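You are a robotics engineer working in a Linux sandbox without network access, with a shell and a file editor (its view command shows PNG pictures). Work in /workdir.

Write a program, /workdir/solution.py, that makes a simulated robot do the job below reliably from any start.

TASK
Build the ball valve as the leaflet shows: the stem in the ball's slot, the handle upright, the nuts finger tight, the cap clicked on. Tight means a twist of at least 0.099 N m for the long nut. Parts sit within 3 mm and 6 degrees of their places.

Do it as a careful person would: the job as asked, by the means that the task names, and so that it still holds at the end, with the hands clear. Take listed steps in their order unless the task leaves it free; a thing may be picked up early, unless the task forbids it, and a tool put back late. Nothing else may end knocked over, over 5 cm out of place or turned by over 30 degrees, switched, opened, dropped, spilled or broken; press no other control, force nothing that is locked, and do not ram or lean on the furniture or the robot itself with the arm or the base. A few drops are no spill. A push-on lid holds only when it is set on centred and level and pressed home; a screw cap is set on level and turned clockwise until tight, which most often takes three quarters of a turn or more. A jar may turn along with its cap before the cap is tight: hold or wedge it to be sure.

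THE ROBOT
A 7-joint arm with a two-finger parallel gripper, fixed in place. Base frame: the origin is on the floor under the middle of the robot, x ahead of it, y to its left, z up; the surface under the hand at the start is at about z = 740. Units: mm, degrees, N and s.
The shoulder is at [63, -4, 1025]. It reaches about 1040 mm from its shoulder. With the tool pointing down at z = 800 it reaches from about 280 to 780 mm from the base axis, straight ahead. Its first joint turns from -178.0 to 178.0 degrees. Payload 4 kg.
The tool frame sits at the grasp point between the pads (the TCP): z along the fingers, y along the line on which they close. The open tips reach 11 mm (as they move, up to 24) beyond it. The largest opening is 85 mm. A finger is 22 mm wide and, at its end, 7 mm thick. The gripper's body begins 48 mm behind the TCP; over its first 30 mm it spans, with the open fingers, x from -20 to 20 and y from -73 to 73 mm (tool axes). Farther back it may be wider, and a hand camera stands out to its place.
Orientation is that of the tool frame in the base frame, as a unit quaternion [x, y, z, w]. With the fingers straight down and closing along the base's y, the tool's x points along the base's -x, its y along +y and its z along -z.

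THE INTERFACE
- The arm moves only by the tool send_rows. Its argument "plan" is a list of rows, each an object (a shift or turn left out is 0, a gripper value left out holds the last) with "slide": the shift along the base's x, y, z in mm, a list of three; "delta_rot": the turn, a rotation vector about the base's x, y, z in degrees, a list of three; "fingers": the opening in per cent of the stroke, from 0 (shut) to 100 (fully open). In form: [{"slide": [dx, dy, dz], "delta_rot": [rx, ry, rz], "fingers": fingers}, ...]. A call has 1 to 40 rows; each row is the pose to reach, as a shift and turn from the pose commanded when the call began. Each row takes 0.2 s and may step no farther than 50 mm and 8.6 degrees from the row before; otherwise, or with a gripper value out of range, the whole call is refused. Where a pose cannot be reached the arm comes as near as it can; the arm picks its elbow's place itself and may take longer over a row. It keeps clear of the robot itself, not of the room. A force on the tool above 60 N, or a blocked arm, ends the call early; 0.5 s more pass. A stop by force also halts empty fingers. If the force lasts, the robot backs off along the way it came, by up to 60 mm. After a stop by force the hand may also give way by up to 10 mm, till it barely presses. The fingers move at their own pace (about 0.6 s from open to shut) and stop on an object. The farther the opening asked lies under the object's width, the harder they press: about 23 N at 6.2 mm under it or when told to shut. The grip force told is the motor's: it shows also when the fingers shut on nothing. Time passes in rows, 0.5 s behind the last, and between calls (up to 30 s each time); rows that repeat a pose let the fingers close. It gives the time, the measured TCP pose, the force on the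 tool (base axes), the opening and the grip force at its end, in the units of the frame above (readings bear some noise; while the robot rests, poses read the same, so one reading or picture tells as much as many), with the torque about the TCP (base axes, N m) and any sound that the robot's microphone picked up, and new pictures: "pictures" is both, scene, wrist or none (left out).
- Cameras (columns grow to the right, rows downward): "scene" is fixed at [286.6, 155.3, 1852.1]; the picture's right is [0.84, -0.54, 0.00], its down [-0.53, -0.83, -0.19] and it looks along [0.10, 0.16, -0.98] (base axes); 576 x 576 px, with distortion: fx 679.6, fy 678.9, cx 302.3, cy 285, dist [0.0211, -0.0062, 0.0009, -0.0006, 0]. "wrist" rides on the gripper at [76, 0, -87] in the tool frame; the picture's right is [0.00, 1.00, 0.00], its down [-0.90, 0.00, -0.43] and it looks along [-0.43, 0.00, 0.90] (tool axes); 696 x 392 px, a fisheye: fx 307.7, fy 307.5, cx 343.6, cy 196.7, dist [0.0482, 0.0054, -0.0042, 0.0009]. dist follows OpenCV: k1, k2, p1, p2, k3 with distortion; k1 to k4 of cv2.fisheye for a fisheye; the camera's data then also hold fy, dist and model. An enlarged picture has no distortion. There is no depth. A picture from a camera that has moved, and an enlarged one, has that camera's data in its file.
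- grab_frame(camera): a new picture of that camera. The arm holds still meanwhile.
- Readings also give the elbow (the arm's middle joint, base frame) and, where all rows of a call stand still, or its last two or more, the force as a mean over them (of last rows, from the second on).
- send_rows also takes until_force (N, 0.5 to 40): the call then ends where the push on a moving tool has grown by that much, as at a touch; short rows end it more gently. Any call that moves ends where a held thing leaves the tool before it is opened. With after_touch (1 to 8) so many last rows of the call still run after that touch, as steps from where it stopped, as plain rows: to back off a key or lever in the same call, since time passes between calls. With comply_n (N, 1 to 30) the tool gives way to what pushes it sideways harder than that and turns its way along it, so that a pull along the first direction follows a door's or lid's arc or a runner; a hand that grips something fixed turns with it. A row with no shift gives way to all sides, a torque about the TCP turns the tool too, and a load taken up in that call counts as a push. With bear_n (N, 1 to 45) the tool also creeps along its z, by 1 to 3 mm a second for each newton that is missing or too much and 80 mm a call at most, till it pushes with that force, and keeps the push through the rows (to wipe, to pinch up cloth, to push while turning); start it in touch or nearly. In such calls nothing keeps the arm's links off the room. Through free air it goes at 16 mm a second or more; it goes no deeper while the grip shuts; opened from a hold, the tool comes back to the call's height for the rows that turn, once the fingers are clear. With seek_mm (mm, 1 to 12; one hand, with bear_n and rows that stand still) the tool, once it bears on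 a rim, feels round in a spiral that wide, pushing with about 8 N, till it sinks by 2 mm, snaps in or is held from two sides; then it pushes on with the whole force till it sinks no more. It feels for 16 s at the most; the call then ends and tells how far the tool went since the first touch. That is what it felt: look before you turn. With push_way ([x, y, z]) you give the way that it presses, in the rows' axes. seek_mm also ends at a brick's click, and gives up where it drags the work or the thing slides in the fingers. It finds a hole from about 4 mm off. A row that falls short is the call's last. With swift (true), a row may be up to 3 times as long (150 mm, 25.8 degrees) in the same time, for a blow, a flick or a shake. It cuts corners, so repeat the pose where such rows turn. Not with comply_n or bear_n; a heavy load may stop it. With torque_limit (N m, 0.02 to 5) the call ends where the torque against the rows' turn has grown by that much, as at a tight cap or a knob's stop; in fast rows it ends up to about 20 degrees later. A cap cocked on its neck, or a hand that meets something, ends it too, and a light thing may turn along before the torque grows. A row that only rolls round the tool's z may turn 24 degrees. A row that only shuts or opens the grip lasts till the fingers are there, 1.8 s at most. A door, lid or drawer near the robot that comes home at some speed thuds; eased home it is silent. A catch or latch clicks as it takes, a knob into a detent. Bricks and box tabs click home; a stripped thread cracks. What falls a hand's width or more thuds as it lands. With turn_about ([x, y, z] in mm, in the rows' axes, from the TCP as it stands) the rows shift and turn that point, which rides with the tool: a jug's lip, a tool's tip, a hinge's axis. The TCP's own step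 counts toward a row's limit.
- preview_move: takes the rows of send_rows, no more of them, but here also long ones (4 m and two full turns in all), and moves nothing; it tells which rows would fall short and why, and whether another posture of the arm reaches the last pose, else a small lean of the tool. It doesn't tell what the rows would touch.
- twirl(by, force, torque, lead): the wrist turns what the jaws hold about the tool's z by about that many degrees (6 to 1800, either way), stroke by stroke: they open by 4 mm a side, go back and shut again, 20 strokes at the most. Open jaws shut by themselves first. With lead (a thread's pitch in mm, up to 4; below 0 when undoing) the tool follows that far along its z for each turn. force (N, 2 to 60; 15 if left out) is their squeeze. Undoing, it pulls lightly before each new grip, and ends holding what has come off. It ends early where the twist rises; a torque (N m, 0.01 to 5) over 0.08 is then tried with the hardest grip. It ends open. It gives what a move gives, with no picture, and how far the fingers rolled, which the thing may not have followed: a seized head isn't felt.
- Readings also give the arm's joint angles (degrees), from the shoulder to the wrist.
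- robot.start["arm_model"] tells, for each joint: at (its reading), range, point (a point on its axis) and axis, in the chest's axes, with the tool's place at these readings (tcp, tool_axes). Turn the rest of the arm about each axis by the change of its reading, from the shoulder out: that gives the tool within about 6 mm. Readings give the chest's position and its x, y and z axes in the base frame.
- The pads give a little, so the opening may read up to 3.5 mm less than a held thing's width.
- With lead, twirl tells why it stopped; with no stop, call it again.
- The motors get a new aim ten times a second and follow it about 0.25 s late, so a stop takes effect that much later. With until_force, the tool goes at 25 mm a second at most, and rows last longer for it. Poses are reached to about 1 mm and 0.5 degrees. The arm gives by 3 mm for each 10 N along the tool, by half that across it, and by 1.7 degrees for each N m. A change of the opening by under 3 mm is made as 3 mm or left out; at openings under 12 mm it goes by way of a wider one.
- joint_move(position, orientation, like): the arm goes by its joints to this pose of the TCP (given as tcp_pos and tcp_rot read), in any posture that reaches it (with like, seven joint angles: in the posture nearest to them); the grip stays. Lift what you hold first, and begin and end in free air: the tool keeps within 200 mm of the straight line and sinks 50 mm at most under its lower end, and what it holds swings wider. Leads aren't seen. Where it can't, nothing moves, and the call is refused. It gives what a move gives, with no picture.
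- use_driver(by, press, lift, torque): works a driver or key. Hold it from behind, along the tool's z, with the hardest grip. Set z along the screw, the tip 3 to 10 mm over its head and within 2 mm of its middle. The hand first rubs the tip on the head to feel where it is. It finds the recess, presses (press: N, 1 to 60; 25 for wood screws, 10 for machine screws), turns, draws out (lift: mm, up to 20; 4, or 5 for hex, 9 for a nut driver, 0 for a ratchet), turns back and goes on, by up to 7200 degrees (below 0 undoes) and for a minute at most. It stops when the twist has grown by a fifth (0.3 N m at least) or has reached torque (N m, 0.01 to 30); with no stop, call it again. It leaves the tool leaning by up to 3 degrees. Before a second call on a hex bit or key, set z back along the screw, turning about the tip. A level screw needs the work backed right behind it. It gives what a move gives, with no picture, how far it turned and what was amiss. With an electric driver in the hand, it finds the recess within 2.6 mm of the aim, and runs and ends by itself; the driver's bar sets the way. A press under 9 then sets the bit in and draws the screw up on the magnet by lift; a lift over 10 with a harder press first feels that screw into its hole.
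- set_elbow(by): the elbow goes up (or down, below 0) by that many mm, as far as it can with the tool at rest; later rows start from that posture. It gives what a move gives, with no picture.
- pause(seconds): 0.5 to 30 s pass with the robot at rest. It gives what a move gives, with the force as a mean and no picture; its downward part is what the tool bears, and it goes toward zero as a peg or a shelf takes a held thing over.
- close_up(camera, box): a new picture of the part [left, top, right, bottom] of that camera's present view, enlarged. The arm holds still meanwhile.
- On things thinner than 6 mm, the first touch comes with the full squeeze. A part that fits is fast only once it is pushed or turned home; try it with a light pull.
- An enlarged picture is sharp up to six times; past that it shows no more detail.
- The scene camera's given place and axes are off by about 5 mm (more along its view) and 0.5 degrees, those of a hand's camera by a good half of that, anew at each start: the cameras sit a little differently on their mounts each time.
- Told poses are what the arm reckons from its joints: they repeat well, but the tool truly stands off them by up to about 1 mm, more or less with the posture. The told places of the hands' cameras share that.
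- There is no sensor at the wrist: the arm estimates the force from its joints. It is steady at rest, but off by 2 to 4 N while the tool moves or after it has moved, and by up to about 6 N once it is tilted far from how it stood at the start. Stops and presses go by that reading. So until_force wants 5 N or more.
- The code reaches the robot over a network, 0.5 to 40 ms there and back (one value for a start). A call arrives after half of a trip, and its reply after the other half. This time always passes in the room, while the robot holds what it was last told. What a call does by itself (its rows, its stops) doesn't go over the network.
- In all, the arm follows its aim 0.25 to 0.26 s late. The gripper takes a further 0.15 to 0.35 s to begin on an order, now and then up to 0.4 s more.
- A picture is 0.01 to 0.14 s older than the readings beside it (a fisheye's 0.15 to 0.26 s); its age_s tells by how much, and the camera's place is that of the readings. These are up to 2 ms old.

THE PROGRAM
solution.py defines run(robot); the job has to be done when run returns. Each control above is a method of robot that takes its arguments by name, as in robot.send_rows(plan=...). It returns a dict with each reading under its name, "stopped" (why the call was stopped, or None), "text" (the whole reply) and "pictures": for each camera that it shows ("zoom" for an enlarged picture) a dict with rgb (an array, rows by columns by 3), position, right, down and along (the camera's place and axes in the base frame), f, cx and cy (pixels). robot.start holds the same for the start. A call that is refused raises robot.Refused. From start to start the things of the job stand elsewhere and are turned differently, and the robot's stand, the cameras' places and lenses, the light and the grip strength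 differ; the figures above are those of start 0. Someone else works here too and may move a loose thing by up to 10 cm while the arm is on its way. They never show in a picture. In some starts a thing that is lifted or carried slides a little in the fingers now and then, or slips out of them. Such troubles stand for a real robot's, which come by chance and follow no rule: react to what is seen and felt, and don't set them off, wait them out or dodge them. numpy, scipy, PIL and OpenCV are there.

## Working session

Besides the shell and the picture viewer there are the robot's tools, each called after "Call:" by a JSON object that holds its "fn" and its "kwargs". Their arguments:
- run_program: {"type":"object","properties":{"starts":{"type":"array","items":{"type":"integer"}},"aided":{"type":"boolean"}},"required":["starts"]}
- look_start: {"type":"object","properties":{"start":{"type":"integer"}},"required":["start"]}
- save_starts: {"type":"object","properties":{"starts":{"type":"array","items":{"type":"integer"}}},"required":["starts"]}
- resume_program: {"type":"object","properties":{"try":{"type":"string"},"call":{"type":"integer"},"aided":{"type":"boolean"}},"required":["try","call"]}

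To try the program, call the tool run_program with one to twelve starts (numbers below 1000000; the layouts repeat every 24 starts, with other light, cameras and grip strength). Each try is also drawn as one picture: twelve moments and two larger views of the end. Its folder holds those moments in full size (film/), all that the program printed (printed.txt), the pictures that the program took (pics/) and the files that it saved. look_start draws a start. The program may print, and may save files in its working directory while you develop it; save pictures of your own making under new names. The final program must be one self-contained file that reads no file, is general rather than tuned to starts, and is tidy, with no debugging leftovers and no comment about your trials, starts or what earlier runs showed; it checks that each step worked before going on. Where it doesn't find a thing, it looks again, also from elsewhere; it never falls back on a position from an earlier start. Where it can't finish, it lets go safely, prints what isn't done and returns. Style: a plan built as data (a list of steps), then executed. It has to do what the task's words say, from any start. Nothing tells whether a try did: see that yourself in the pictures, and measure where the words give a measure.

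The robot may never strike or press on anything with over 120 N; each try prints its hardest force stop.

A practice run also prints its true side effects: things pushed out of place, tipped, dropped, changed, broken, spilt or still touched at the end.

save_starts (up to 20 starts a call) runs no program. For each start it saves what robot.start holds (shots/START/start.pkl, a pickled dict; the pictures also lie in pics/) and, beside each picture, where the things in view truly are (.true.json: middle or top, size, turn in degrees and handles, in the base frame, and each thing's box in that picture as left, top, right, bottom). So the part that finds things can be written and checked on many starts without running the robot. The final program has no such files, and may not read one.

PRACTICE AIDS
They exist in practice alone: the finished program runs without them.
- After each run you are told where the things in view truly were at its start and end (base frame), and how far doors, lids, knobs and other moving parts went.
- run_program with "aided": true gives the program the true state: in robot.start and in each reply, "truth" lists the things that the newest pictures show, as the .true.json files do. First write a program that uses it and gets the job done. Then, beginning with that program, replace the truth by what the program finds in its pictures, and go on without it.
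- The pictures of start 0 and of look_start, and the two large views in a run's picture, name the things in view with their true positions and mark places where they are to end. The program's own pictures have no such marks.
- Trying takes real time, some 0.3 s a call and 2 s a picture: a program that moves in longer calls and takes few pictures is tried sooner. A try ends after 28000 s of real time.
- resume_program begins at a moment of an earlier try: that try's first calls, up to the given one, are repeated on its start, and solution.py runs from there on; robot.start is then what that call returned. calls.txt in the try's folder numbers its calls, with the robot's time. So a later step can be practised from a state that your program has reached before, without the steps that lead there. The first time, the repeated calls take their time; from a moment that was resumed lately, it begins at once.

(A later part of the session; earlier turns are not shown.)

```bash
cd /workdir; cat dev/src/f_job.py dev/src/g_build.py
```

```text
# ---------------------------------------------------------------- getting about, and finding things

TABLE = 740.0
TILTS = (0, 10, -10, 20, -20, 30, -30, 40, -40, 50, -50)
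SURVEY = [(0, -110), (-280, -110), (-280, 110), (0, 110), (280, 110), (280, -110)]


class Setback(Exception):
    """Something went wrong, and the step starts afresh."""


class Scout:
    """Moves the arm about the bench without touching anything, and finds out what lies where."""

    def __init__(self, robot):
        self.robot, self.arm = robot, Arm(robot)
        self.bench = None
        self.held, self.grip = None, None       # the part in the hand, with its pose in the tool frame; how it was taken
        self.missing = Counter()                # the parts that are not built in yet
        self.mirages = []                       # where a closer look did not bear out a part
        self.surveys = 0
        self.lost = None                        # the part that last left the fingers

    def free(self, T, opening, margin, but=None):
        return self.arm.reaches(T) and self.bench.clear(gripper(round(min(opening, STROKE))), T, margin, but)

    def route(self, goal, opening):
        """Poses that lead up, across and down to the goal, as low as is safe."""
        arm, bench = self.arm, self.bench
        shapes = [(gripper(round(opening)), np.eye(4))] + ([self.held.shape] if self.held else [])

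        def raised(T, height):
            low = min(apply(T @ G, model.points)[:, 2].min() for model, G in shapes)
            return arm.within(shift(z=max(TABLE + height - low, 0)) @ T)

        def in_front(T):
            return shift(*bench.fixture[:3, 1] * min(-20 - apply(inv(bench.fixture), T[:3, 3])[1], 0)) @ T

        heights = (28, 60, 95, 135, 160, 200)[int(norm((goal - arm.aim)[:2, 3]) > 120):]
        for height, detour in [*product(heights, (False, True)), (285, False)] if bench else [(285, False)]:
            A, B = raised(arm.aim, height), raised(goal, height)
            C, D = (in_front(A), in_front(B)) if detour else (A, B)
            across = [raised(T, height) for T in arm.between(A, C) + arm.between(C, D, 38, arm.swing(goal)) + arm.between(D, B)]
            if bench and all(bench.clear(model, T @ G, 10) for T in across[::-1] for model, G in shapes):
                break
        poses = [arm.aim]
        for T in [A, *across, goal]:
            if not alike(T, poses[-1], 0.05, 0.05):
                poses += arm.between(poses[-1], T, 48)
        return poses[1:]

    def travel(self, goal, opening=None):
        arm = self.arm
        for attempt in range(3):
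            why = arm.follow(self.route(goal, arm.opening if opening is None else opening) or [goal], opening)
            self.check_hold()
            if why and 'force' in why:
                raise Setback('the hand met something on its way')
            arm.rest_elbow()
            if alike(arm.pose, goal, 3, 2) and arm.state['joint angles'][5] > 0:
                return
            if attempt:
                arm.unwind()
        raise Setback('the arm did not get there')

    def check_hold(self):
        if self.held and not self.arm.holds(self.grip.hold.width):
            thing, self.held = Thing(self.held.kind, self.arm.pose @ self.held.pose), None
            thing.pose[:3, 3] = self.bench.ground(thing.place) + UP * thing.kind.rests[0][2, 3]
            self.bench.loose.append(thing)
            self.lost = thing
            raise Setback(f'the {thing.kind.name} slipped out of the fingers')

    def peek(self, point, half, slant, facing=None, but=None):
        """A picture of what lies within `half` mm of the point: `slant` degrees off the vertical, toward `facing` if it can be."""
        arm, near, options = self.arm, max(195, 2.6 * half), []
        for yaw, tilt, back in product(range(0, 360, 30), (-55, -40, -25.5, -10, 0, 10, 20), (0, 60, 140)):
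            T = arm.within(arm.viewing(point, near + back, heading(self.bench.fixture[:3, 1]) + yaw, tilt))
            camera = T @ arm.camera
            sight = point - camera[:3, 3]
            askew = 0 if facing is None else abs(wrap(heading(sight) - facing))
            options.append((arm.effort(T) + abs(angle_between(sight, -UP) - slant) / 8 + abs(norm(sight) - near) / 100
                            + angle_between(sight, camera[:3, 2]) / 15 + askew / 12, T))
        marks = point + np.c_[np.r_[ROUND[0][::3] * 0.6, ROUND[0][::6] * 0.2] * half, np.zeros(18)]
        marks = apply(but.pose, but.kind.model.core[:40]) if but else marks
        best = np.inf, None
        for cost, T in sorted(options, key=lambda o: o[0]):
            if cost < best[0] and self.free(T, STROKE, 15):
                cost += 8 * screened(marks, (T @ arm.camera)[:3, 3], [(gripper(round(STROKE)), T), *self.bench.screens(but)]).mean()
                best = min(best, (cost, T), key=lambda o: o[0])
        if best[1] is None:
            raise Setback('there is no place to look from')
        self.travel(best[1], STROKE)
        return arm.look(point, half)

    def find_fixture(self):
        """The fixture's rough pose, with its y away from the robot; sought in the first pictures, then along an arc."""
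        arm = self.arm
        views = [View(picture) for picture in self.robot.start['pictures'].values()]
        for bearing in (None, 0, 50, -50, 100, -100):
            if bearing is not None:
                self.travel(arm.within(arm.viewing(apply(turn(z=bearing), [550, 0, TABLE]), 450, bearing + 180, -25.5)), STROKE)
                views = [View(self.robot.grab_frame(camera=name)['pictures'][name]) for name in ('wrist', 'scene')]
            found = [f for view in views for f in search(BASE, view, np.array([0, 0, TABLE]), 900, BASE.rests)]
            places = [T[:3, 3] for _, T in sorted(found, key=lambda f: -f[0]) if 300 < norm((T[:3, 3] - arm.shoulder)[:2]) < 800]
            for place in places[:2]:
                self.travel(arm.within(arm.viewing(place, 430, heading(arm.shoulder - place), -25.5)), STROKE)
                view = arm.look(place, 170)
                fits = [fit(FIXTURE, T, [view], (8, 8, 1, 0.1, 0.1, 5), (8, 5, 3, 1.5, 0.9))
                        for _, T in search(BASE, view, place, 110, BASE.rests)[:3]]
                T, agree = max(fits, key=lambda f: f[1], default=(None, 0))
                if agree > 0.4:
                    return T if T[:3, 1] @ (T[:3, 3] - arm.shoulder) > 0 else T @ turn(z=180)
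        raise Setback('the fixture was not found')

    def set_up(self):
        """Find the fixture, and learn from it how the hand's camera sits on its mount."""
        arm, self.bench = self.arm, None
        arm.mount = np.eye(4)
        fixture = self.find_fixture()
        self.bench, middle, views = Bench(fixture), apply(fixture, [0, 0, 50]), []
        for yaw, tilt in ((0, 0), (90, 0), (180, 0), (180, -25)):
            self.travel(arm.within(arm.viewing(middle, 240, heading(fixture[:3, 1]) + yaw, tilt)), STROKE)
            views.append(arm.look(middle, 85))
        arm.mount, self.bench.fixture, agree = calibrate(views, fixture)
        if agree < 0.4:
            raise Setback('the pictures of the fixture do not agree')
        self.survey()

    def survey(self):
        """Look the whole table over for the missing parts, each time from other places."""
        arm, bench, views = self.arm, self.bench, []
        x0, y0, yaw = [(0, 0, 180), (60, 45, 150), (-60, -45, 210), (-60, 45, 180), (60, -45, 180)][self.surveys % 5]
        for x, y in SURVEY:
            point = apply(bench.fixture, [x + x0, y + y0, 0])
            self.travel(arm.within(arm.viewing(point, 420, heading(bench.fixture[:3, 1]) + yaw, -25.5)), STROKE)
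            views.append(arm.look(point, 195))
        self.surveys += 1
        bench.leaflet, bench.loose = find_leaflet(views, bench.fixture), []
        areas = [(view, np.r_[view.eye[:2], TABLE + 3], 175) for view in views]
        for name, kind in KINDS.items():
            count = self.missing[name]
            found = bench.spot(kind, areas, kind.usual if self.surveys == 1 else kind.rests, count) if count else []
            found = [(score / (1 + sum(k is kind and norm(T[:3, 3] - place) < 12 for k, place in self.mirages)), T) for score, T in found]
            bench.loose += [Thing(kind, T) for score, T in sorted(found, key=lambda f: -f[0])[:count] if score > kind.least / 2]

    def locate(self, thing):
        """Measure a part at or near the place where it is believed to be. Returns whether it is there."""
        kind, bench = thing.kind, self.bench
        close = kind.model.radius + 16
        for half in (close, close + 115, close):
            top = self.peek(thing.place, half, 0, but=thing)
            found = bench.spot(kind, [(top, bench.ground(thing.place), half - kind.model.radius + 5)], kind.rests, but=thing)
            if found and found[0][0] > 0.7 * kind.least:
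                believed, thing.pose = thing.pose, found[0][1]
                if half > close:
                    continue
                if bench.measure(thing, [top, self.peek(thing.place, close, 38, but=thing)]) > kind.least:
                    return True
                thing.pose = believed
            if half > close:
                break
        self.mirages.append((kind, thing.place))
        bench.loose.remove(thing)
        return False

    def find_slot(self, ball):
        """Turn the ball's pose to where its slot is, which shows only from its own side. Returns whether it was seen."""
        facing = heading(ball.place - self.arm.shoulder)
        for turned in (0, 90, -90, 180, 45, -135):
            view = self.peek(ball.place, 35, 40, facing + turned, ball)
            ball.pose, contrast = slot_in(view, ball.pose)
            if contrast > 0.5:
                if abs(wrap(heading(ball.place - view.eye) - heading(ball.pose[:3, 1]))) > 35:
                    view = self.peek(ball.place, 35, 40, heading(ball.pose[:3, 1]), ball)
                    ball.pose, contrast = slot_in(view, ball.pose)
                return contrast > 0.5
        return False


# ---------------------------------------------------------------- handling the parts

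# The tool pose that takes a part, the part's pose in the tool frame, the hold, and the opening to come and go with.
Grip = namedtuple('Grip', 'pose carry hold opening')
DOWNWARD, BACKWARD = -UP, np.array([0.0, 1.0, 0.0])
ROOMS = ((10, 2.5), (7, 1.5), (5, 0.6))         # how much wider than a part the fingers open, and how far they keep off all else
NUDGES = ((0, 0), (0, 0), (0.9, 0), (-0.9, 0), (0, 0.9), (0, -0.9), (1.3, 1.3), (-1.3, -1.3), (1.3, -1.3), (-1.3, 1.3))


def key(T):
    return (T.round(1) + 0.0).tobytes()


class Handler(Scout):
    """Picks parts up, sets them aside and brings them to their places."""

    def grips(self, thing, holds):
        """All ways to pinch the part that are within reach, each with its cost."""
        for hold, S in product(holds, thing.kind.twins):
            U = thing.pose @ S @ hold.frame
            for side, tilt in product((90, -90), TILTS) if abs(U[2, 0]) < 0.1 else ():
                H = pinching(U[:3, 3], heading(U[:3, 0]) + side, tilt, hold.sink, hold.width)
                if self.arm.reaches(H):
                    yield hold.cost + abs(tilt) / (2 if hold.shaky else 20) + self.arm.effort(H), Grip(H, inv(H) @ thing.pose @ S, hold, None)

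    def roomy(self, T, width, room, but):
        """Whether the fingers can come to this pose, or leave it, and close on a part."""
        gap, margin = room
        return (self.free(T, width + gap, margin, but) and self.free(T, width, margin, but)
                and all(self.free(T @ shift(z=-back), width + gap, margin, but) for back in (20, 45)))

    def choose(self, thing, options, placing):
        """Of options (cost, grip, how), the cheapest that has room and for which `placing` finds the part's next pose."""
        taken, put = {}, {}
        options = [(cost + 1.5 * k, room, grip, how) for cost, grip, how in options for k, room in enumerate(ROOMS)]
        for _, room, grip, how in sorted(options, key=lambda o: o[0]):
            taking, putting = (room, key(grip.pose)), (room, key(grip.carry), how)
            if put.get(putting, True) is not None:
                if taking not in taken:
                    fingers = apply(inv(grip.carry), gripper(round(min(grip.hold.width + room[0], STROKE))).points)
                    taken[taking] = not thing.kind.model.contains(fingers, 0.5).any() and self.roomy(grip.pose, grip.hold.width, room, thing)
                if taken[taking]:
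                    put[putting] = placing(grip, how, room)
                    if put[putting] is not None:
                        return grip._replace(opening=grip.hold.width + room[0]), put[putting]
        return None

    def plan_fit(self, thing, place):
        """A grip with which the part can go straight to its place, and its pose there; or None."""
        kind, goal, way = thing.kind, self.bench.fixture @ place.goal, self.bench.fixture[:3, :3] @ place.way
        holds = [hold if place.sink is None else hold._replace(sink=place.sink) for hold in kind.holds if not hold.shaky]

        def leaning(Q, grip):
            """How far the hand leans there; at the front of the valve its camera has to look at it."""
            T = Q @ inv(grip.carry)
            return 180 if T[:3, 0] @ way > 0.3 > abs(way[2]) else angle_between(T[:3, 2], -UP)

        def placing(grip, _, room):
            goals = [goal @ S for S in kind.twins[:kind.fold] if leaning(goal @ S, grip) < leaning(goal, grip) + 3]
            for Q in sorted(goals, key=lambda Q: self.arm.effort(Q @ inv(grip.carry))):
                poses = [shift(*-way * back) @ Q @ inv(grip.carry) for back in np.linspace(place.short, place.stops[0], 4)]
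                if all(self.free(T, grip.hold.width + room[0], room[1], thing) for T in poses):
                    return Q
            return None

        return self.choose(thing, [(cost + leaning(goal, grip) / 15, grip, None) for cost, grip in self.grips(thing, holds)
                                   if leaning(goal, grip) < place.lean], placing)

    def plan_aside(self, thing, wanted):
        """A grip, and a pose to put the part down in: turned as `wanted`, if one tilt of the hand does that.
        A washer goes on a rib, where the fingers can reach under it."""
        kind, options = thing.kind, []
        spots = self.bench.perches(thing) if kind.model is WASHER else self.bench.free_spots(thing.place, self.arm.shoulder)
        tops = [(0 if angle_between(kind.upward(wanted, rest), UP) < 5 else 7, S[:3, :3] @ rest[2, :3])
                for rest in kind.rests for S in kind.twins[::max(kind.fold // 2, 1)]] + [(9, None)]
        for (cost, grip), (loss, top) in product(self.grips(thing, kind.holds), tops):
            x, y, z = grip.pose[2, :3] if top is None else grip.carry[:3, :3] @ top
            tilt = round(np.degrees(np.arctan2(-x, -z)), 1)
            if abs(y) < 0.12 and abs(tilt) < 56:
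                options.append((cost + loss + abs(tilt) / 30 + (tilt > 30), grip, tilt))
        return self.choose(thing, options, lambda grip, tilt, room: self.spare_pose(thing, grip, tilt, room, spots))

    def spare_pose(self, thing, grip, tilt, room, spots, fall=0.0):
        """A pose `fall` mm over one of the spots in which the tilted hand can leave the part; or None."""
        model = thing.kind.model
        for spot in spots:
            poses = [hand(yaw, tilt) @ grip.carry for yaw in range(0, 360, 30)]
            poses = [placed(Q, spot - UP * (apply(Q, model.points)[:, 2].min() - Q[2, 3] - fall)) for Q in poses]
            for Q in sorted(poses, key=lambda Q: self.arm.effort(Q @ inv(grip.carry)))[:5]:
                if self.roomy(Q @ inv(grip.carry), grip.hold.width, room, thing) and self.bench.clear(model, Q, 5, thing):
                    return Q
        return None

    def pick(self, thing, grip):
        """Take the part, after a last look from just over it."""
        arm, kind, screens = self.arm, thing.kind, self.bench.screens(thing)
        self.travel(grip.pose @ shift(z=-45), grip.opening)
        view = arm.look(thing.place, kind.model.radius + 14)
        T, agree = fit(kind.model, thing.pose, [view], (2, 2, 0.005, 0.005, 0.005, 0.05), (3, 1.6, 0.9, 0.5), screens)
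        if merit(kind, T, [view], agree, screens) < 0.6 * kind.least or not alike(T, thing.pose, 4, 8):
            raise Setback(f'the {kind.name} has been moved')
        pose, thing.pose = T @ inv(thing.pose) @ grip.pose, T
        arm.go(pose @ shift(z=-45))
        arm.go(shift(z=2) @ pose, step=5, until_force=9)
        if not alike(arm.pose, shift(z=2) @ pose, 2, 2):
            arm.go(pose @ shift(z=-45))
            raise Setback(f'the fingers met something beside the {kind.name}')
        arm.go(shift(z=-grip.hold.dip) @ pose, grip.hold.width + 5, step=3)
        arm.pinch(grip.hold.width, kind.thin)
        if not arm.holds(grip.hold.width):
            arm.move(UP * grip.hold.dip, max(grip.opening, arm.opening + 5))
            arm.go(pose @ shift(z=-45))
            raise Setback(f'the fingers did not close on the {kind.name}')
        carry = inv(arm.pose) @ pose @ grip.carry
        carry[1, 3] = grip.carry[1, 3]
        self.bench.loose.remove(thing)
        self.held, self.grip = Thing(kind, carry), grip
        arm.move(UP * 25, step=13)
        self.check_hold()

    def let_go(self):
        """Open, and draw the fingers back. Returns the part, where it was let go."""
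        arm, thing = self.arm, Thing(self.held.kind, self.arm.pose @ self.held.pose)
        self.held = None
        arm.grip(self.grip.opening)
        arm.go(arm.aim @ shift(z=-45), step=15)
        return thing

    def put_down(self, pose):
        tool = pose @ inv(self.held.pose)
        self.travel(shift(z=25) @ tool)
        self.arm.go(shift(z=-1.5) @ tool, step=3, until_force=6)
        self.bench.loose.append(self.let_go())

    def line_up(self, place, goal):
        """From one picture of both, correct where the held part is and where it is to go. Returns the latter."""
        arm, bench, kind = self.arm, self.bench, self.held.kind
        T = arm.pose @ self.held.pose
        view = arm.look(T[:3, 3], max(kind.model.radius + 16, 50))
        firm, slid = (fit(kind.model, T, [view], spread, reaches, bench.screens(), arm.pose) for spread, reaches in (
            ((1, 0.3, 0.02, 0.05, 0.05, 0.05), (2, 1, 0.5)), ((4, 1, 4, 1, 8, 1), (7, 4, 2, 1, 0.5))))
        T, agree = slid if slid[1] > firm[1] + 0.1 else firm
        if agree < 0.5 * kind.least:
            raise Setback(f'the {kind.name} does not sit in the fingers as it should')
        self.held.pose = inv(arm.pose) @ T
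        onto = next((thing for thing in bench.built if thing.kind.name == place.onto), Thing(BASE, bench.fixture))
        screens = [shape for shape in bench.screens() if shape[0] is not onto.kind.model] + [(kind.model, T)]
        seen, agree = fit(onto.kind.model, onto.pose, [view], (1, 1, 0.02, 0.005, 0.005, 0.2), (1.6, 0.9, 0.5), screens)
        return seen @ inv(onto.pose) @ goal if agree > 0.2 and alike(seen, onto.pose, 2.5, 3) else goal

    def insert(self, place, goal):
        """Bring the held part to its place, and keep hold of it."""
        arm, axes = self.arm, self.bench.fixture[:3, :3]
        way = axes @ place.way
        sideways = np.array([axes[:, 0], np.cross(way, axes[:, 0])])

        def at(pose, back):
            return shift(*-way * back) @ pose @ inv(self.held.pose)

        def left(pose):
            return (pose - arm.pose @ self.held.pose)[:3, 3] @ way

        self.travel(at(goal, place.stops[0]))
        entry = arm.aim
        try:
            for before, stop in zip(place.stops, place.stops[1:]):
                seen = self.line_up(place, goal)
                arm.go(at(seen, before))
                arm.go(at(seen, stop), step=5, until_force=8)
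                self.check_hold()
            for nudge in NUDGES:
                seen = shift(*nudge @ sideways) @ self.line_up(place, goal)
                arm.go(at(seen, place.stops[-1]), step=5)
                depths = np.arange(-place.past, place.short, 0.25)
                back = next((back for back in depths if self.free(at(seen, back), self.grip.hold.width, 0)), place.short - 1)
                arm.go(at(seen, back), step=2, until_force=8 if place.way is DOWNWARD else 13)
                if place.force and left(seen) < place.short + 3:
                    arm.push(way, place.force)
                self.check_hold()
                if left(seen) < place.short:
                    return
                arm.go(at(seen, place.stops[-1]), step=5)
            raise Setback(f'the {self.held.kind.name} does not go in')
        except Setback:
            arm.move(way * min((entry - arm.aim)[:3, 3] @ way, 0), step=8)
            raise
```

```bash
cd /workdir; cat dev/src/h_job.py; cat dev/dbg.py dev/mk.sh dev/t16.py
```

```text
# ---------------------------------------------------------------- the job

PITCH = 1.25

# How a part goes in. goal: its pose in the fixture's frame; way: the way in; stops: how far before the goal it is lined up
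# with the thing named by `onto`; short: how far before the goal it may be let go; past: how far beyond it is aimed;
# lean: how far the hand may lean; sink: the fingertips' depth, if not the usual; force: the push while it is held;
# press: the opening with which the fingers push on it afterwards, and how far its face is from its middle;
# tight: it always needs that push; rim: the width of the rim on which it has to be centred.
Place = namedtuple('Place', 'kind goal stops short way onto past lean sink force press tight rim',
                   defaults=[DOWNWARD, 'fixture', 2.5, 12, None, 0, None, False, 0])


class Job(Handler):
    def find(self, place):
        """The handiest of the loose parts that suit the place, measured."""
        kind, measured = KINDS[place.kind], []

        def awkward(thing):
            turned = angle_between(kind.upward(thing.pose, place.goal), UP) // 60
            doubt = 0.25 if turned > 1 and thing not in measured else 1
            flat = kind.thin and thing.place[2] < TABLE + 10
            return turned * doubt + flat / 2 + thing.trouble + norm(thing.place - self.arm.shoulder) / 2000

        for fresh in (False, True):
            if fresh:
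                self.survey()
            while things := [thing for thing in self.bench.loose if thing.kind is kind]:
                thing = min(things, key=awkward)
                if thing in measured:
                    return thing
                if self.locate(thing):
                    measured.append(thing)
        raise Setback(f'no {kind.name} was found')

    def fetch(self, place):
        """Take a part so that it can go to its place; it is set down and taken anew if need be. Returns its pose there."""
        for _ in range(4):
            thing = self.find(place)
            plan = self.plan_fit(thing, place) if thing.kind.model is not BALL or self.find_slot(thing) else None
            if plan:
                self.pick(thing, plan[0])
                return plan[1]
            plan = self.plan_aside(thing, place.goal)
            if not plan:
                thing.trouble += 1
                raise Setback(f'the {thing.kind.name} cannot be gripped where it lies')
            self.pick(thing, plan[0])
            self.put_down(plan[1])
        raise Setback(f'the {place.kind} cannot be gripped as it has to be')

    def press(self, place, force):
        """Push a part home: down with the fingertips, at four points, or backward with the fingers' sides."""
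        arm, fixture, (opening, face) = self.arm, self.bench.fixture, place.press
        way, point = fixture[:3, :3] @ place.way, place.goal[:3, 3] - place.way * face
        upright = place.way is DOWNWARD
        for yaws in ((90, 270), (0, 180)) if upright else ((90,),):
            tips = point if upright else point - [0, 11, 6]
            T = min((fixture @ hand(yaw, 0, tips + UP * fingertip(opening)) for yaw in yaws), key=arm.effort)
            before = shift(*-way * (place.short + 8)) @ T
            self.travel(before, opening)
            arm.go(shift(*way * 3) @ T, step=2, until_force=6)
            arm.push(way, force)
            arm.go(before, step=10)

    def inspect(self, place):
        """Look at a place. Returns the part that is seen at or near it, if any, and whether it sits right."""
        kind, fixture = KINDS[place.kind], self.bench.fixture
        goal, upright = fixture @ place.goal, place.way is DOWNWARD
        thing, facing = Thing(kind, goal), heading(fixture[:3, 1]) if kind.model is BALL else None
        view = self.peek(thing.place, kind.model.radius + 20, 42 if upright else 10, facing, thing)
        spread = (0.05, 0.05, 3, 2, 2, 1) if upright else (0.5, 3, 0.05, 0.1, 2, 1)
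        fits = [fit(kind.model, shift(*fixture[:3, :3] @ place.way * -back) @ goal, [view], spread, (2, 1, 0.5), self.bench.screens(), fixture)
                for back in (0, 3, 6)]
        thing.pose, agree = max(fits, key=lambda f: f[1])
        if kind.model is BALL:
            thing.pose, contrast = slot_in(view, thing.pose)
            agree *= contrast > 0.4
        paint = 1 if kind.paint == 'steel' else view.coat(kind, thing.pose, self.bench.screens())[1]
        if agree * np.sqrt(paint) < kind.least:
            return None, False
        return thing, alike(thing.pose, goal, 2.3, 5)

    def screw(self, torque):
        """Turn the nut between the fingers until it takes this twist."""
        for _ in range(4):
            self.arm.twirl(1800, torque, PITCH)
            if 'twist' in (self.arm.state['stopped'] or ''):
                return
        raise Setback('the nut does not get tight')

    def centre(self, place):
        """Close the fingers round a ring and the rim that it lies on, from two sides."""
        arm, width = self.arm, place.rim
        for yaws in ((90, 270), (0, 180)):
            T = min((self.bench.fixture @ hand(yaw, 0, place.goal[:3, 3] + UP * (fingertip(width) - 5)) for yaw in yaws), key=arm.effort)
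            self.travel(shift(z=20) @ T, width + 14)
            arm.go(T, step=4, until_force=8)
            arm.grip(width - 2)
            arm.grip(width + 14)
            arm.move(UP * 20, step=10)

    def fit_in(self, place):
        """Fetch a part and leave it at its place."""
        goal = self.fetch(place)
        self.arm.heard = ''
        self.insert(place, goal)
        if place.kind == 'nut':
            self.screw(0.04)
        self.lost = self.let_go()

    def build(self, place):
        """Fit a part, unless it has come down at its place already, and see that it sits right."""
        bench, goal = self.bench, self.bench.fixture @ place.goal
        if not (self.lost and norm((self.lost.place - goal[:3, 3])[:2]) < 40 and self.inspect(place)[0]):
            self.fit_in(place)
        bench.loose = [thing for thing in bench.loose if thing is not self.lost]
        if place.rim:
            self.centre(place)
        if place.tight and 'snap' not in self.arm.heard:
            self.press(place, 30)
        thing, right = self.inspect(place)
        if thing and not right and place.press:
            self.press(place, 48)
            thing, right = self.inspect(place)
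        if not right:
            print('NOT RIGHT')
        self.lost = None
        bench.built.append(Thing(KINDS[place.kind], goal))
        self.missing[place.kind] -= 1

    def tighten(self, place, torque):
        arm, (hold, *_) = self.arm, KINDS['nut'].holds
        nut = self.bench.fixture @ place.goal
        T = min((pinching(nut[:3, 3], heading(nut[:3, 0]) + yaw, 0, hold.sink, hold.width) for yaw in range(45, 360, 90)), key=arm.effort)
        self.travel(shift(z=16) @ T, 23)
        arm.go(T, step=4, until_force=8)
        self.screw(torque)
        arm.move(UP * 30, step=15)

    def withdraw(self):
        self.travel(self.arm.within(self.bench.fixture @ hand(90, 0, (0, -120, 330))), STROKE)

    def recover(self):
        """After a setback: put down whatever is held."""
        if self.held:
            T = self.arm.pose
            tilt = np.degrees(np.arctan2(-T[2, 0], -T[2, 2]))
            grip, spots = self.grip._replace(carry=self.held.pose), self.bench.free_spots(T[:3, 3], self.arm.shoulder)
            poses = (self.spare_pose(self.held, grip, tilt, ROOMS[1], spots, fall) for fall in (0, 2, 4, 7, 11, 16, 25))
            self.put_down(next(pose for pose in poses if pose is not None))


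NUTS = [Place('nut', shift(x, y, 110.7), (17,), 13.5, lean=2, past=-6) for x, y in STUDS]
CROSSWISE = [NUTS[k] for k in (0, 3, 1, 2)]
PLAN = [
    ('find the fixture and the parts', Job.set_up),
    ('lower seal', Job.build, Place('seal', shift(z=39.2), (85, 14), 10.5, press=(52, 1.35), tight=True)),
    ('lower seat, cup up', Job.build, Place('seat', shift(z=45.3), (80, 10), 2.5, press=(30, 5.45))),
    ('ball, slot to the front', Job.build, Place('ball', shift(z=62.8), (75, 14), 2)),
    ('centre body', Job.build, Place('body', shift(z=62.8), (80, 40), 2.5, press=(52, 21.8))),
    ('stem', Job.build, Place('stem', shift(0, -45.2, 62.8) @ FRONTWARD, (36,), 2.2, BACKWARD, 'body', 0.3, 56, press=(0, 28.1))),
    ('upper seat, cup down', Job.build, Place('seat', shift(z=80) @ UPTURNED, (50, 15), 6, sink=-1, press=(26, 5.45))),
    ('upper seal', Job.build, Place('seal', shift(z=86), (40, 8), 5.5, rim=59.6)),
    ('upper end', Job.build, Place('end', shift(z=96.3), (45, 28), 5.5, press=(52, 0.4), tight=True)),
    *[(f'washer {k + 1}', Job.build, Place('washer', shift(x, y, 97.7), (22,), 8)) for k, (x, y) in enumerate(STUDS)],
    *[(f'nut {k + 1}', Job.build, nut) for k, nut in enumerate(CROSSWISE)],
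    *[(f'nut {k + 1} to {torque} N m', Job.tighten, nut, torque) for torque in (0.12, 0.16) for k, nut in enumerate(CROSSWISE)],
    ('gland ring', Job.build, Place('ring', shift(0, -51.1, 62.4) @ FRONTWARD, (33, 21), 2, BACKWARD, 'stem', lean=56, press=(14, 5.07))),
    ('handle, upright', Job.build, Place('handle', shift(0, -60.4, 62.1) @ FRONTWARD, (22, 11), 2, BACKWARD, 'stem', lean=56, press=(12, 4.1))),
    ('cap, clicked on', Job.build, Place('cap', shift(0, -71.9, 61.7) @ FRONTWARD, (13,), 2.5, BACKWARD, 'stem', lean=56, force=16,
                                         press=(0, 7.45), tight=True)),
    ('take the hand away', Job.withdraw),
]
ATTEMPTS = 10


def run(robot):
    job = Job(robot)
    job.missing = Counter(details[0].kind for _, action, *details in PLAN if action is Job.build)
    execute(job, PLAN)


def execute(job, plan):
    for done, (title, action, *details) in enumerate(plan):
        for _ in range(ATTEMPTS):
            try:
                job.recover()
                action(job, *details)
                break
            except Setback as setback:
                print(f'{title}: {setback}')
        else:
            print('Not done:', '; '.join(step[0] for step in plan[done:]))
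            return
    print('The valve is built.')


# ======================= dev only
import pickle,os,time,sys,json
np.set_printoptions(precision=2,suppress=True,linewidth=200,legacy='1.25')
class Spy:
    def __init__(s,robot,n=0): s._r=robot;s.n=n;s.start=robot.start;s.Refused=robot.Refused;s.t=robot.start['t'];s.truth=None
    def __getattr__(s,k):
        f=getattr(s._r,k)
        def g(**a):
            s.n+=1;r=f(**a);s.t=r.get('t',s.t)
            if 'truth' in r and r['truth']: s.truth=r['truth']
            if k not in('close_up','grab_frame','preview_move'):
                x=tail(r)
                if x and not (a.get('until_force') and 'changed by as much' in x and 'heard' not in x): log('   !',k,x[:260],'J',np.round(r['joint angles']).astype(int).tolist() if 'reach' in x else '')
            return r
        return g
def tail(st):
    known=('t:','tcp_','wrist_f','torque:','opening','grip_f','joint','elbow','chest','mean force','stops so far')
    return ' / '.join(l for l in st['text'].split('\n') if l and not l.startswith(known))
JOB=None;LOG=open('log.txt','w');NP=[0]
def log(*a):
    print(f'[{JOB.robot.n} {JOB.robot.t:.0f}s]' if JOB else '',*a,file=LOG,flush=True)
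def rel(T):
    if JOB.bench is None: return T[:3,3]
    T=inv(JOB.bench.fixture)@T;return np.r_[T[:3,3],rotvec(T)].round(1)
def dif(T,U): 
    R=JOB.bench.fixture[:3,:3].T if JOB.bench else np.eye(3)
    return np.r_[R@(T-U)[:3,3],R@rotvec(T@inv(U))].round(1)
NAMES={id(k.model):n for n,k in KINDS.items()};NAMES[id(FIXTURE)]='fixture'
TN={'body seal':'seal','ball seat':'seat','slotted ball':'ball','centre body':'body','upper valve end':'end','valve stem':'stem','gland ring':'ring','wing handle':'handle','stud washer':'washer','long nut':'nut','stem cap':'cap'}
_fit=fit;FITS=[]
def fit(model,T,views,spread,reaches=(1.6,.9,.5),screens=(),axes=np.eye(4)):
    r=_fit(model,T,views,spread,reaches,screens,axes);FITS.append((model,T,views,r,list(screens)));return r
def snap(name,view,items,screens=()):
    im=np.clip(view.rgb,0,255).astype(np.uint8).copy()
    for m,T in items:
        for u,w in view.trace(m,T,[*[s for s in screens if s[0] is not m or not alike(s[1],T,5,400)],*[i for i in items if i[0] is not m],*view.hand])[1][::2]: cv2.circle(im,(int(u),int(w)),1,(255,0,0),-1)
    cv2.putText(im,f'{NP[0]} {name}',(5,30),0,1.1,(255,255,0),2);cv2.imwrite(f's{NP[0]:03d}.jpg',im[...,::-1]);NP[0]+=1;return f's{NP[0]-1:03d}'
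_look=Arm.look;VIEWS=[]
def look(s,point,half):
    v=_look(s,point,half);VIEWS.append(v);del VIEWS[:-8];return v
Arm.look=look
def true(name,T):
    c=[t for t in JOB.robot.truth or [] if TN.get(t['name'])==name]
    if not c: return ''
    t=min(c,key=lambda t:norm(t['centre']-T[:3,3]));return f"true-est {(t['centre']-T[:3,3])@JOB.bench.fixture[:3,:3]} tilt {t['tilt']} yaw {wrap(t['yaw']-heading(JOB.bench.fixture[:3,0])):.0f}"
def keep(name,**d):
    def pv(v): return (dict(v.data,rgb=cv2.imencode('.jpg',v.data['rgb'],[1,95])[1]),v.hand[0][1] if v.hand else None,JOB.arm.opening)
    if 'views' in d: d['views']=[pv(v) for v in d['views']]
    pickle.dump(dict(d,state=state()),open(f'k{NP[0]:03d}_{name}.pkl','wb'))
def after(cls,name):
    def deco(f):
        o=getattr(cls,name)
        def g(s,*a,**k):
            FITS.clear();t=time.process_time();pre=[x.pose.copy() for x in a if isinstance(x,Thing)]
            try: r=o(s,*a,**k)
            except Setback as e:
                if name in('line_up','pick'):
                    log(name,'SETBACK',e,[round(x[3][1],2) for x in FITS],snap(name+' FAIL',VIEWS[-1],[(FITS[0][0],FITS[0][3][0])]) if FITS else '')
                raise
            f(s,r,pre,time.process_time()-t,*a,**k);return r
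        setattr(cls,name,g)
    return deco
@after(Scout,'survey')
def _(s,r,pre,t): log('survey',f'{t:.0f}cpu',' '.join(f"{x.kind.name}{rel(x.pose)[:2].round().astype(int).tolist()}" for x in s.bench.loose),'leaflet',rel(s.bench.leaflet))
@after(Bench,'spot')
def _(s,r,pre,t,kind,areas,*a,**k): log(' spot',kind.name,[round(m,2) for m,_ in r[:6]],f'{t:.0f}cpu',snap('spot '+kind.name,areas[0][0],[(kind.model,T) for m,T in r[:1]]) if len(areas)==1 else '')
@after(Bench,'measure')
def _(s,r,pre,t,thing,views):
    keep('measure',views=views,kind=thing.kind.name,pre=pre[0],pose=thing.pose,truth=JOB.robot.truth)
    log(' measure',thing.kind.name,round(r,2),rel(thing.pose),'fits',[round(x[3][1],2) for x in FITS],true(thing.kind.name,thing.pose),f'{t:.0f}cpu',snap('measure',views[1],[thing.shape],s.screens(thing)))
_cal=calibrate
def calibrate(v,F):
    r=_cal(v,F);log('calibrate',r[0][:3,3],rotvec(r[0]),r[1][:3,3],rotvec(r[1]),round(r[2],2));return r
_slot=slot_in
def slot_in(view,T):
    r=_slot(view,T);log(' slot',round(r[1],2),rel(r[0]),'seen from',round(wrap(heading(T[:3,3]-view.eye)-heading(r[0][:3,1]))),true('ball',r[0]),snap('slot',view,[(BALL,r[0])]));return r
def gs(p):
    if not p: return None
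    g,Q=p;f=lambda T:f'yaw {wrap(hand_yaw(T)-heading(JOB.bench.fixture[:3,1])):.0f} tilt {np.degrees(np.arctan2(-T[2,0],-T[2,2])):.0f} roll {JOB.arm.roll(T):.0f}'
    return f'w{g.hold.width} s{g.hold.sink} o{g.opening} pick {f(g.pose)} -> {rel(Q)[:3]} {f(Q@inv(g.carry))}'
@after(Handler,'plan_fit')
def _(s,r,pre,t,*a): log(' plan_fit',gs(r),f'{t:.0f}cpu')
@after(Handler,'plan_aside')
def _(s,r,pre,t,*a): log(' plan_aside',gs(r),f'{t:.0f}cpu')
@after(Handler,'pick')
def _(s,r,pre,t,thing,grip): log(' pick',round(FITS[0][3][1],2),'moved',dif(thing.pose,pre[0]),'op',s.arm.opening,'carry',(s.held.pose-grip.carry)[:3,3],snap('pick',VIEWS[-1],[thing.shape]))
@after(Handler,'line_up')
def _(s,r,pre,t,place,goal):
    keep('line_up',views=VIEWS[-1:],start=FITS[0][1],goal=goal,truth=JOB.robot.truth,tool=s.arm.pose)
    A=inv(s.arm.pose);d=lambda x:np.r_[(A@x[3][0]-A@x[1])[:3,3],A[:3,:3]@rotvec(x[3][0]@inv(x[1]))].round(1)
    log(' line_up firm',round(FITS[0][3][1],2),d(FITS[0]),'slid',round(FITS[1][3][1],2),d(FITS[1]),'onto',round(FITS[-1][3][1],2),dif(r,goal)[[0,1,2,5]],'op',s.arm.opening,
        snap('line_up',VIEWS[-1],[(s.held.kind.model,s.arm.pose@s.held.pose),(FITS[-1][0],FITS[-1][3][0])],s.bench.screens()))
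@after(Job,'inspect')
def _(s,r,pre,t,place):
    goal=s.bench.fixture@place.goal;T=r[0].pose if r[0] else goal;keep('inspect',views=VIEWS[-1:],goal=goal,kind=place.kind,truth=JOB.robot.truth)
    log(' inspect',r[1],[round(x[3][1],2) for x in FITS],'coat',np.round(VIEWS[-1].coat(KINDS[place.kind],T,s.bench.screens()),2),dif(T,goal),true(place.kind,goal),snap('inspect',VIEWS[-1],[(KINDS[place.kind].model,T)],s.bench.screens()))
_follow=Arm.follow
def follow(s,poses,opening=None,**o):
    r=_follow(s,poses,opening,**o)
    if o and JOB.bench: log('  guarded','STOP' if r else 'end','off',dif(s.pose,poses[-1])[:3],'F',s.force@JOB.bench.fixture[:3,:3],*(('part',rel(s.pose@JOB.held.pose)[:3]) if JOB.held else ()))
    return r
Arm.follow=follow
_move=Arm.move;_push=Arm.push
def push(s,way,force):
    tr=[];p=s.pose
    def mv(*a,**k): r=_move(s,*a,**k);tr.append((round(float((s.pose-p)[:3,3]@way),1),round(float(-s.force@way))));return r
    s.move=mv;r=_push(s,way,force);del s.move;log('  push from',rel(p)[:3],tr);return r
Arm.push=push
_tw=Arm.twirl
def twirl(s,*a): r=_tw(s,*a);log('  twirl',rel(s.pose)[:3],'op',s.opening);return r
Arm.twirl=twirl
def state():
    j=JOB;b=j.bench;th=lambda l:[(t.kind.name,t.pose) for t in l]
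    return dict(mount=j.arm.mount,n=j.robot.n,missing=j.missing,surveys=j.surveys,bench=b and (b.fixture,b.leaflet,th(b.loose),th(b.built)),held=j.held and (j.held.kind.name,j.held.pose))
def restore(j,S):
    j.arm.mount=S['mount'];j.missing=S['missing'];j.surveys=S['surveys']
    if S['bench']:
        F,L,lo,bu=S['bench'];b=j.bench=Bench(F);b.leaflet=L;b.loose=[Thing(KINDS[k],T) for k,T in lo];b.built=[Thing(KINDS[k],T) for k,T in bu]
def run(robot):
    global JOB
    cfg=CFG;n=int(os.getcwd().split('start')[-1]);first=0
    if robot.start['t']>0.1:
        d=glob.glob(f"/workdir/runs/{cfg['from']:03d}_start{n}")[0];first=cfg['step'];S=pickle.load(open(f'{d}/step{first:02d}.pkl','rb'))
        now=robot.start;spy=Spy(robot,S['n']);spy.start=pickle.load(open(d+'/start.pkl','rb'));JOB=job=Job(spy);job.arm.state=S['last'];job.arm.aim=S['aim'];restore(job,S)
    else:
        spy=Spy(robot);JOB=job=Job(spy);job.missing=Counter(d[0].kind for _,a,*d in PLAN if a is Job.build)
    pickle.dump(dict(spy.start),open('start.pkl','wb'))
    def wrapped(k,title,action):
        seen=[]
        def g(job,*d):
            if not seen: pickle.dump(dict(state(),last={a:b for a,b in job.arm.state.items() if a!='pictures'},aim=job.arm.aim),open(f'step{k:02d}.pkl','wb'))
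            seen.append(1);log(f'== {k} {title}' if len(seen)==1 else f'== retry {k} {title}')
            try: return action(job,*d)
            except Setback as e: log('SETBACK',e);raise
        return g
    t=time.time()
    if 'exp' in cfg: return EXP(job)
    execute(job,[(p[0],wrapped(k,*p[:2]),*p[2:]) for k,p in enumerate(PLAN)][first:cfg.get('stop',99)])
    log('END real',round(time.time()-t),'cpu',round(time.process_time()))
import glob
#!/bin/bash
# mk.sh "dict(...)"  -> solution.py with the dev harness
cd /workdir/dev; cat src/*.py dbg.py > ../solution.py; echo "CFG=${1:-dict()}" >> ../solution.py; python3 -m py_compile ../solution.py
# offline planner test on the surveyed layouts
from lib import *
import sys,time
from multiprocessing import Pool
sv=pickle.load(open('data/sv.pkl','rb'));cal=pickle.load(open('data/cal.pkl','rb'))
class R: pass
def one(n):
    r=R();r.start=load(n)['start'];j=Job(r);F=cal[n][1];b=j.bench=Bench(F);b.leaflet=sv[n][0];line=f'{n}:'
    for k,T in sv[n][1]:
        kind=KINDS[k];rest=max(kind.rests,key=lambda R:kind.upward(T,R)[2]);ax=kind.upward(T,rest)
        T=placed(turn(*unit(np.cross(ax,UP))*angle_between(ax,UP))@T,b.ground(T[:3,3])+UP*(rest[2,3]+8*(k=='seal' or (k=='washer' and 46<apply(inv(F),T[:3,3])[1]<83 and abs(wrap(apply(inv(F),T[:3,3])[0]-160,50))<4))));b.loose.append(Thing(kind,T))
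    t0=time.time()
    for title,a,*d in PLAN:
        if a is not Job.build: continue
        p=d[0];th=[t for t in b.loose if t.kind.name==p.kind][0];t=time.time()
        if p.kind=='seat': th.pose=placed(p.goal,th.place)
        if p.kind=='ball': th.pose=th.pose@turn(z=37*n)
        line+=' '+p.kind
        for _ in range(3):
            r=j.plan_fit(th,p);tl=lambda T:f'{np.degrees(np.arctan2(-T[2,0],-T[2,2])):.0f}'
            if r: line+=f'({tl(r[0].pose)},{r[0].opening-r[0].width:.0f})';break
            r=j.plan_aside(th,p.goal)
            if not r: line+='!!!';break
            line+=f'[{tl(r[0].pose)}>{tl(r[1]@inv(r[0].carry))},{r[0].opening-r[0].width:.0f}]';th.pose=r[1]
        if time.time()-t>8: line+=f'<{time.time()-t:.0f}s>'
        b.loose.remove(th);b.built.append(Thing(th.kind,F@p.goal))
    print(line.replace('(0,10)','').replace('(-0,10)',''),round(time.time()-t0),flush=True)
if __name__=='__main__': Pool(2).map(one,list(map(int,sys.argv[1:])) or range(24),1)
```

```bash
cd /workdir/dev; nproc; free -g | head -2; sed -i 's/r\[0\]\.width/r[0].hold.width/g' t16.py; cat lib.py; time python3 t16.py 2>&1 | tail -30
```

```text
2
               total        used        free      shared  buff/cache   available
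Mem:               3           0           3           0           0           3
import glob,pickle,os
_src=''.join(open(f).read() for f in sorted(glob.glob('/workdir/dev/src/*.py')))
exec(compile(_src,'/tmp/_all.py','exec'));open('/tmp/_all.py','w').write(_src)
np.set_printoptions(precision=2,suppress=True,linewidth=200)
from PIL import Image
def draw(view,items,screens=(),up=1):
    im=np.clip(view.rgb,0,255).astype(np.uint8).copy()
    if up!=1: im=cv2.resize(im,None,fx=up,fy=up,interpolation=cv2.INTER_CUBIC)
    for m,T in items:
        P,uv,n,w=view.trace(m,T,screens)
        for (u,v),ww in zip((uv+.5)*up-.5,w): cv2.circle(im,(int(u*16),int(v*16)),14,(255,0,0) if ww>.55 else (255,0,255),-1,cv2.LINE_AA,4)
    return im
def grid(ims,out='/tmp/a.png',cols=3,s=1):
    ims=[cv2.resize(i,None,fx=s,fy=s,interpolation=cv2.INTER_AREA) if s!=1 else i for i in ims]
    h=max(i.shape[0] for i in ims);w=max(i.shape[1] for i in ims);rows=(len(ims)+cols-1)//cols
    m=np.zeros((h*rows,w*cols,3),np.uint8)
    for k,i in enumerate(ims): m[k//cols*h:k//cols*h+i.shape[0],k%cols*w:k%cols*w+i.shape[1]]=i
    Image.fromarray(m).save(out)
def T6(x): return shift(*x[:3])@turn(*x[3:])
def load(n):
    D=pickle.load(open(f'/workdir/dev/data/g{n}.pkl','rb'));U=[]
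    for t in D['truth']:
        if not any(u['name']==t['name'] and norm(np.subtract(u['centre'],t['centre']))<4 for u in U): U.append(t)
    D['truth']=U;return D
1: seal(10,10) seat ball body stem seat seal(10,10) end washer[0>0,10]<11s> washer[0>0,10]<12s> washer washer nut[10>10,10][0>0,10][-40>50,10] nut[40>-50,10] nut[0>0,10][0>0,10][40>-50,10] nut[40>-50,10] ring[30>30,10](10,10) handle cap(10,10) 34
0: seal(10,10) seat ball body stem seat seal(10,10) end washer[0>0,10]<10s> washer[0>0,10]<11s> washer(0,7) washer[0>0,10]<11s> nut[40>-50,10] nut[0>0,10][40>-50,10] nut[-10>-10,10][40>-50,10] nut[40>-50,10] ring[30>30,10](10,10) handle cap(10,10) 40
3: seal[-20>-20,10] seat(10,7) ball body stem seat seal(-10,7) end washer[0>0,10]<10s> washer[0>0,10]<8s> washer[0>0,10]<10s> washer(-10,10) nut[-10>-10,10][40>-50,10] nut[0>0,10][50>-40,10] nut[0>0,5][40>-50,10] nut[40>-50,7] ring(20,5) handle cap(10,10) 39
2: seal(10,10) seat ball body stem seat seal(10,10) end washer[0>0,10]<11s> washer[0>0,10]<13s> washer[0>0,10]<14s> washer(0,7) nut[0>0,10][40>-50,10] nut[40>-50,10] nut[0>0,10][40>-50,10] nut[0>0,10][0>0,10][40>-50,10] ring[30>30,10](10,10) handle cap[0>0,10](10,10) 49
4: seal(10,10) seat ball body stem seat seal(10,10) end washer[0>0,10]<14s> washer[0>0,10]<13s> washer washer nut[0>0,10][40>-50,10] nut[40>-50,10] nut[0>0,10][40>-50,10] nut[0>0,10][0>0,10][40>-50,10] ring[30>30,10](10,10) handle cap(10,10) 37
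5: seal(-10,10) seat ball body stem seat(-10,10) seal(10,10) end washer[0>0,10]<11s> washer[0>0,10]<10s> washer washer[0>0,10]<12s> nut[50>-40,10] nut[40>-50,10] nut[0>0,10][40>-50,10] nut[-10>-10,5][40>-50,10] ring(20,5) handle cap(10,10) 41
6: seal(10,10) seat ball body stem seat(-10,10) seal(10,10) end washer[0>0,10]<13s> washer washer(0,7) washer[0>0,10]<10s> nut[0>0,10][0>0,10][40>-50,10] nut!!! nut!!! nut!!! ring(10,10) handle cap[0>0,10][0>0,10][0>0,10] 36
7: seal(10,10) seat ball body stem seat seal(10,10) end washer[0>0,10]<12s> washer[0>0,10]<13s> washer washer(10,10) nut[40>-50,10] nut[0>0,10][40>-50,10] nut[40>-50,10] nut[40>-50,10] ring[30>30,10](10,10) handle cap(10,7) 37
8: seal(10,10) seat ball body stem seat seal(10,10) end[-20>-20,10] washer[0>0,10]<11s> washer[0>0,10]<13s> washer washer nut[40>-50,10] nut!!! nut[40>-50,10] nut[0>0,10][0>0,10][40>-50,10] ring[20>20,10](10,10) handle cap(10,10) 34
9: seal(10,10) seat ball body stem seat seal(10,10) end washer[0>0,10]<12s> washer[0>0,10]<12s> washer[0>0,10]<12s> washer nut[40>-50,10] nut[40>-50,10] nut[50>-40,10] nut[0>0,10][40>-50,10] ring[30>30,10](10,10) handle cap[0>0,10](10,10) 45
10: seal(10,10) seat ball body stem seat(10,10) seal(10,10) end washer[0>0,10]<10s> washer[0>0,10]<11s> washer[0>0,10]<12s> washer nut[0>0,10][0>0,10][40>-50,10] nut[40>-50,10] nut[0>0,10][40>-50,10] nut[40>-50,10] ring[30>30,10](10,10) handle cap(10,7) 40
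11: seal(-10,10) seat ball body stem seat seal(-10,10) end washer[0>0,10]<12s> washer[0>0,10]<9s> washer[0>0,10]<12s> washer nut[0>0,10][0>0,10][0>0,10] nut[0>0,10][40>-50,10] nut[-10>-10,10][0>0,10][0>0,10] nut[40>-50,10] ring[30>30,10](10,10) handle cap(10,10) 40
13: seal(10,10) seat ball body stem seat(-10,10) seal(-10,10) end washer[0>0,10]<12s> washer[0>0,10]<9s> washer[0>0,10]<12s> washer(0,7) nut[0>0,10][0>0,10][0>0,10] nut[0>0,10][40>-50,10] nut!!! nut[0>0,10][0>0,10][0>0,10] ring[30>30,10](10,10) handle cap[0>0,10][0>0,10][0>0,10] 46
12: seal(-10,10) seat ball[20>20,10] body stem seat seal(10,10) end(-10,10) washer[0>0,10]<11s> washer[0>0,10]<12s> washer[0>0,10]<11s> washer[-10>-10,5]<25s> nut[0>0,10][-40>50,10] nut[40>-50,10] nut[-40>50,10] nut[0>0,10][40>-50,10] ring[30>30,10](10,10) handle cap[0>0,10](10,10) 67
15: seal(10,10) seat ball[-30>-30,10] body stem(-10,10) seat seal(10,10) end washer[0>0,10]<11s> washer[0>0,10]<9s> washer[0>0,10]<11s> washer(10,10) nut[0>0,10][40>-50,10] nut[0>0,10][40>-50,10] nut[-20>-20,10][0>0,10][0>0,10] nut[20>20,10][0>0,10][0>0,10] ring[30>30,10](10,10) handle cap[0>0,10](10,10) 42
14: seal(-10,10) seat ball body stem seat seal(-10,10) end washer[0>0,10]<11s> washer[0>0,10]<11s> washer[0>0,10]<8s> washer[-10>-10,10]<11s> nut[0>0,10][0>0,10][0>0,10] nut[-30>-30,10][0>0,10][40>-50,10] nut[40>-50,10] nut[0>0,10][40>-50,10] ring(20,5) handle cap(10,10) 47
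17: seal(10,10) seat ball body stem seat[-30>-30,10] seal(-10,10) end washer[0>0,10]<8s> washer[0>0,10]<13s> washer washer nut[0>0,10][40>-50,10] nut[40>-50,10] nut[40>-50,10] nut[0>0,10][40>-50,10] ring(20,5) handle cap(10,10) 30
16: seal(-10,10) seat ball body stem seat seal(10,10) end washer[0>0,10]<12s> washer[0>0,10]<12s> washer washer(0,7) nut[-40>50,10] nut[0>0,10][40>-50,10] nut[50>-40,7] nut[20>20,10][40>-50,10] ring[30>30,10](10,10) handle cap[0>0,10][0>0,10](10,10) 37
18: seal(10,10) seat ball body stem seat seal(10,10) end(-10,10) washer[0>0,10]<9s> washer[0>0,10] washer[0>0,10]<9s> washer nut[0>0,10][40>-50,10] nut[-10>-10,10][0>0,10][40>-50,10] nut[0>0,10][0>0,10][40>-50,10] nut!!! ring(20,10) handle cap(10,10) 32
19: seal(-10,7) seat ball body stem seat[-20>-20,10] seal(-10,10) end washer[0>0,10]<10s> washer[0>0,10]<11s> washer[0>0,10]<9s> washer nut[40>-50,10] nut[0>0,10][40>-50,10] nut[0>0,10][40>-50,10] nut[0>0,10][0>0,10][40>-50,10] ring(20,5) handle cap[0>0,5](10,10) 37
21: seal(10,10) seat ball body stem seat[-20>-20,10] seal(-10,10) end washer[0>0,10]<10s> washer washer(0,7) washer(0,7) nut[0>0,10][40>-50,10] nut[0>0,10][40>-50,10] nut[40>-50,10] nut[50>-40,10] ring[20>20,10](10,10) handle cap(10,10) 22
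20: seal(-10,10) seat ball[-10>-10,10] body stem seat seal(10,10) end washer[0>0,10]<12s> washer[0>0,10]<11s> washer[0>0,10]<10s> washer[0>0,10]<8s> nut[40>-50,10] nut[0>0,10][0>0,10][40>-50,10] nut[10>10,10][40>-50,10] nut[0>0,10][0>0,10][40>-50,10] ring[30>30,10](10,10) handle cap(10,10) 47
22: seal(-10,10) seat(10,7) ball body[-10>-10,10] stem seat seal(10,10) end washer[0>0,10]<10s> washer[0>0,10]<8s> washer(-10,10) washer[0>0,10]<9s> nut[-20>-20,10][0>0,10][0>0,10] nut[0>0,10][0>0,10][0>0,10] nut[0>0,10][0>0,10][0>0,10] nut[-10>-10,10][40>-50,10] ring[20>20,7](10,10) handle cap(10,5) 34
23: seal(10,10) seat ball[20>20,10] body stem seat seal(10,10) end washer[0>0,10]<11s> washer[0>0,10]<12s> washer washer(0,7) nut[-10>-10,10][40>-50,10] nut[0>0,10][40>-50,10] nut[0>0,10][40>-50,10] nut[40>-50,10] ring[30>30,10](10,10) handle cap[0>0,10][0>0,10](10,10) 35
real	8m2.425s
user	15m33.593s
sys	0m0.745s
```

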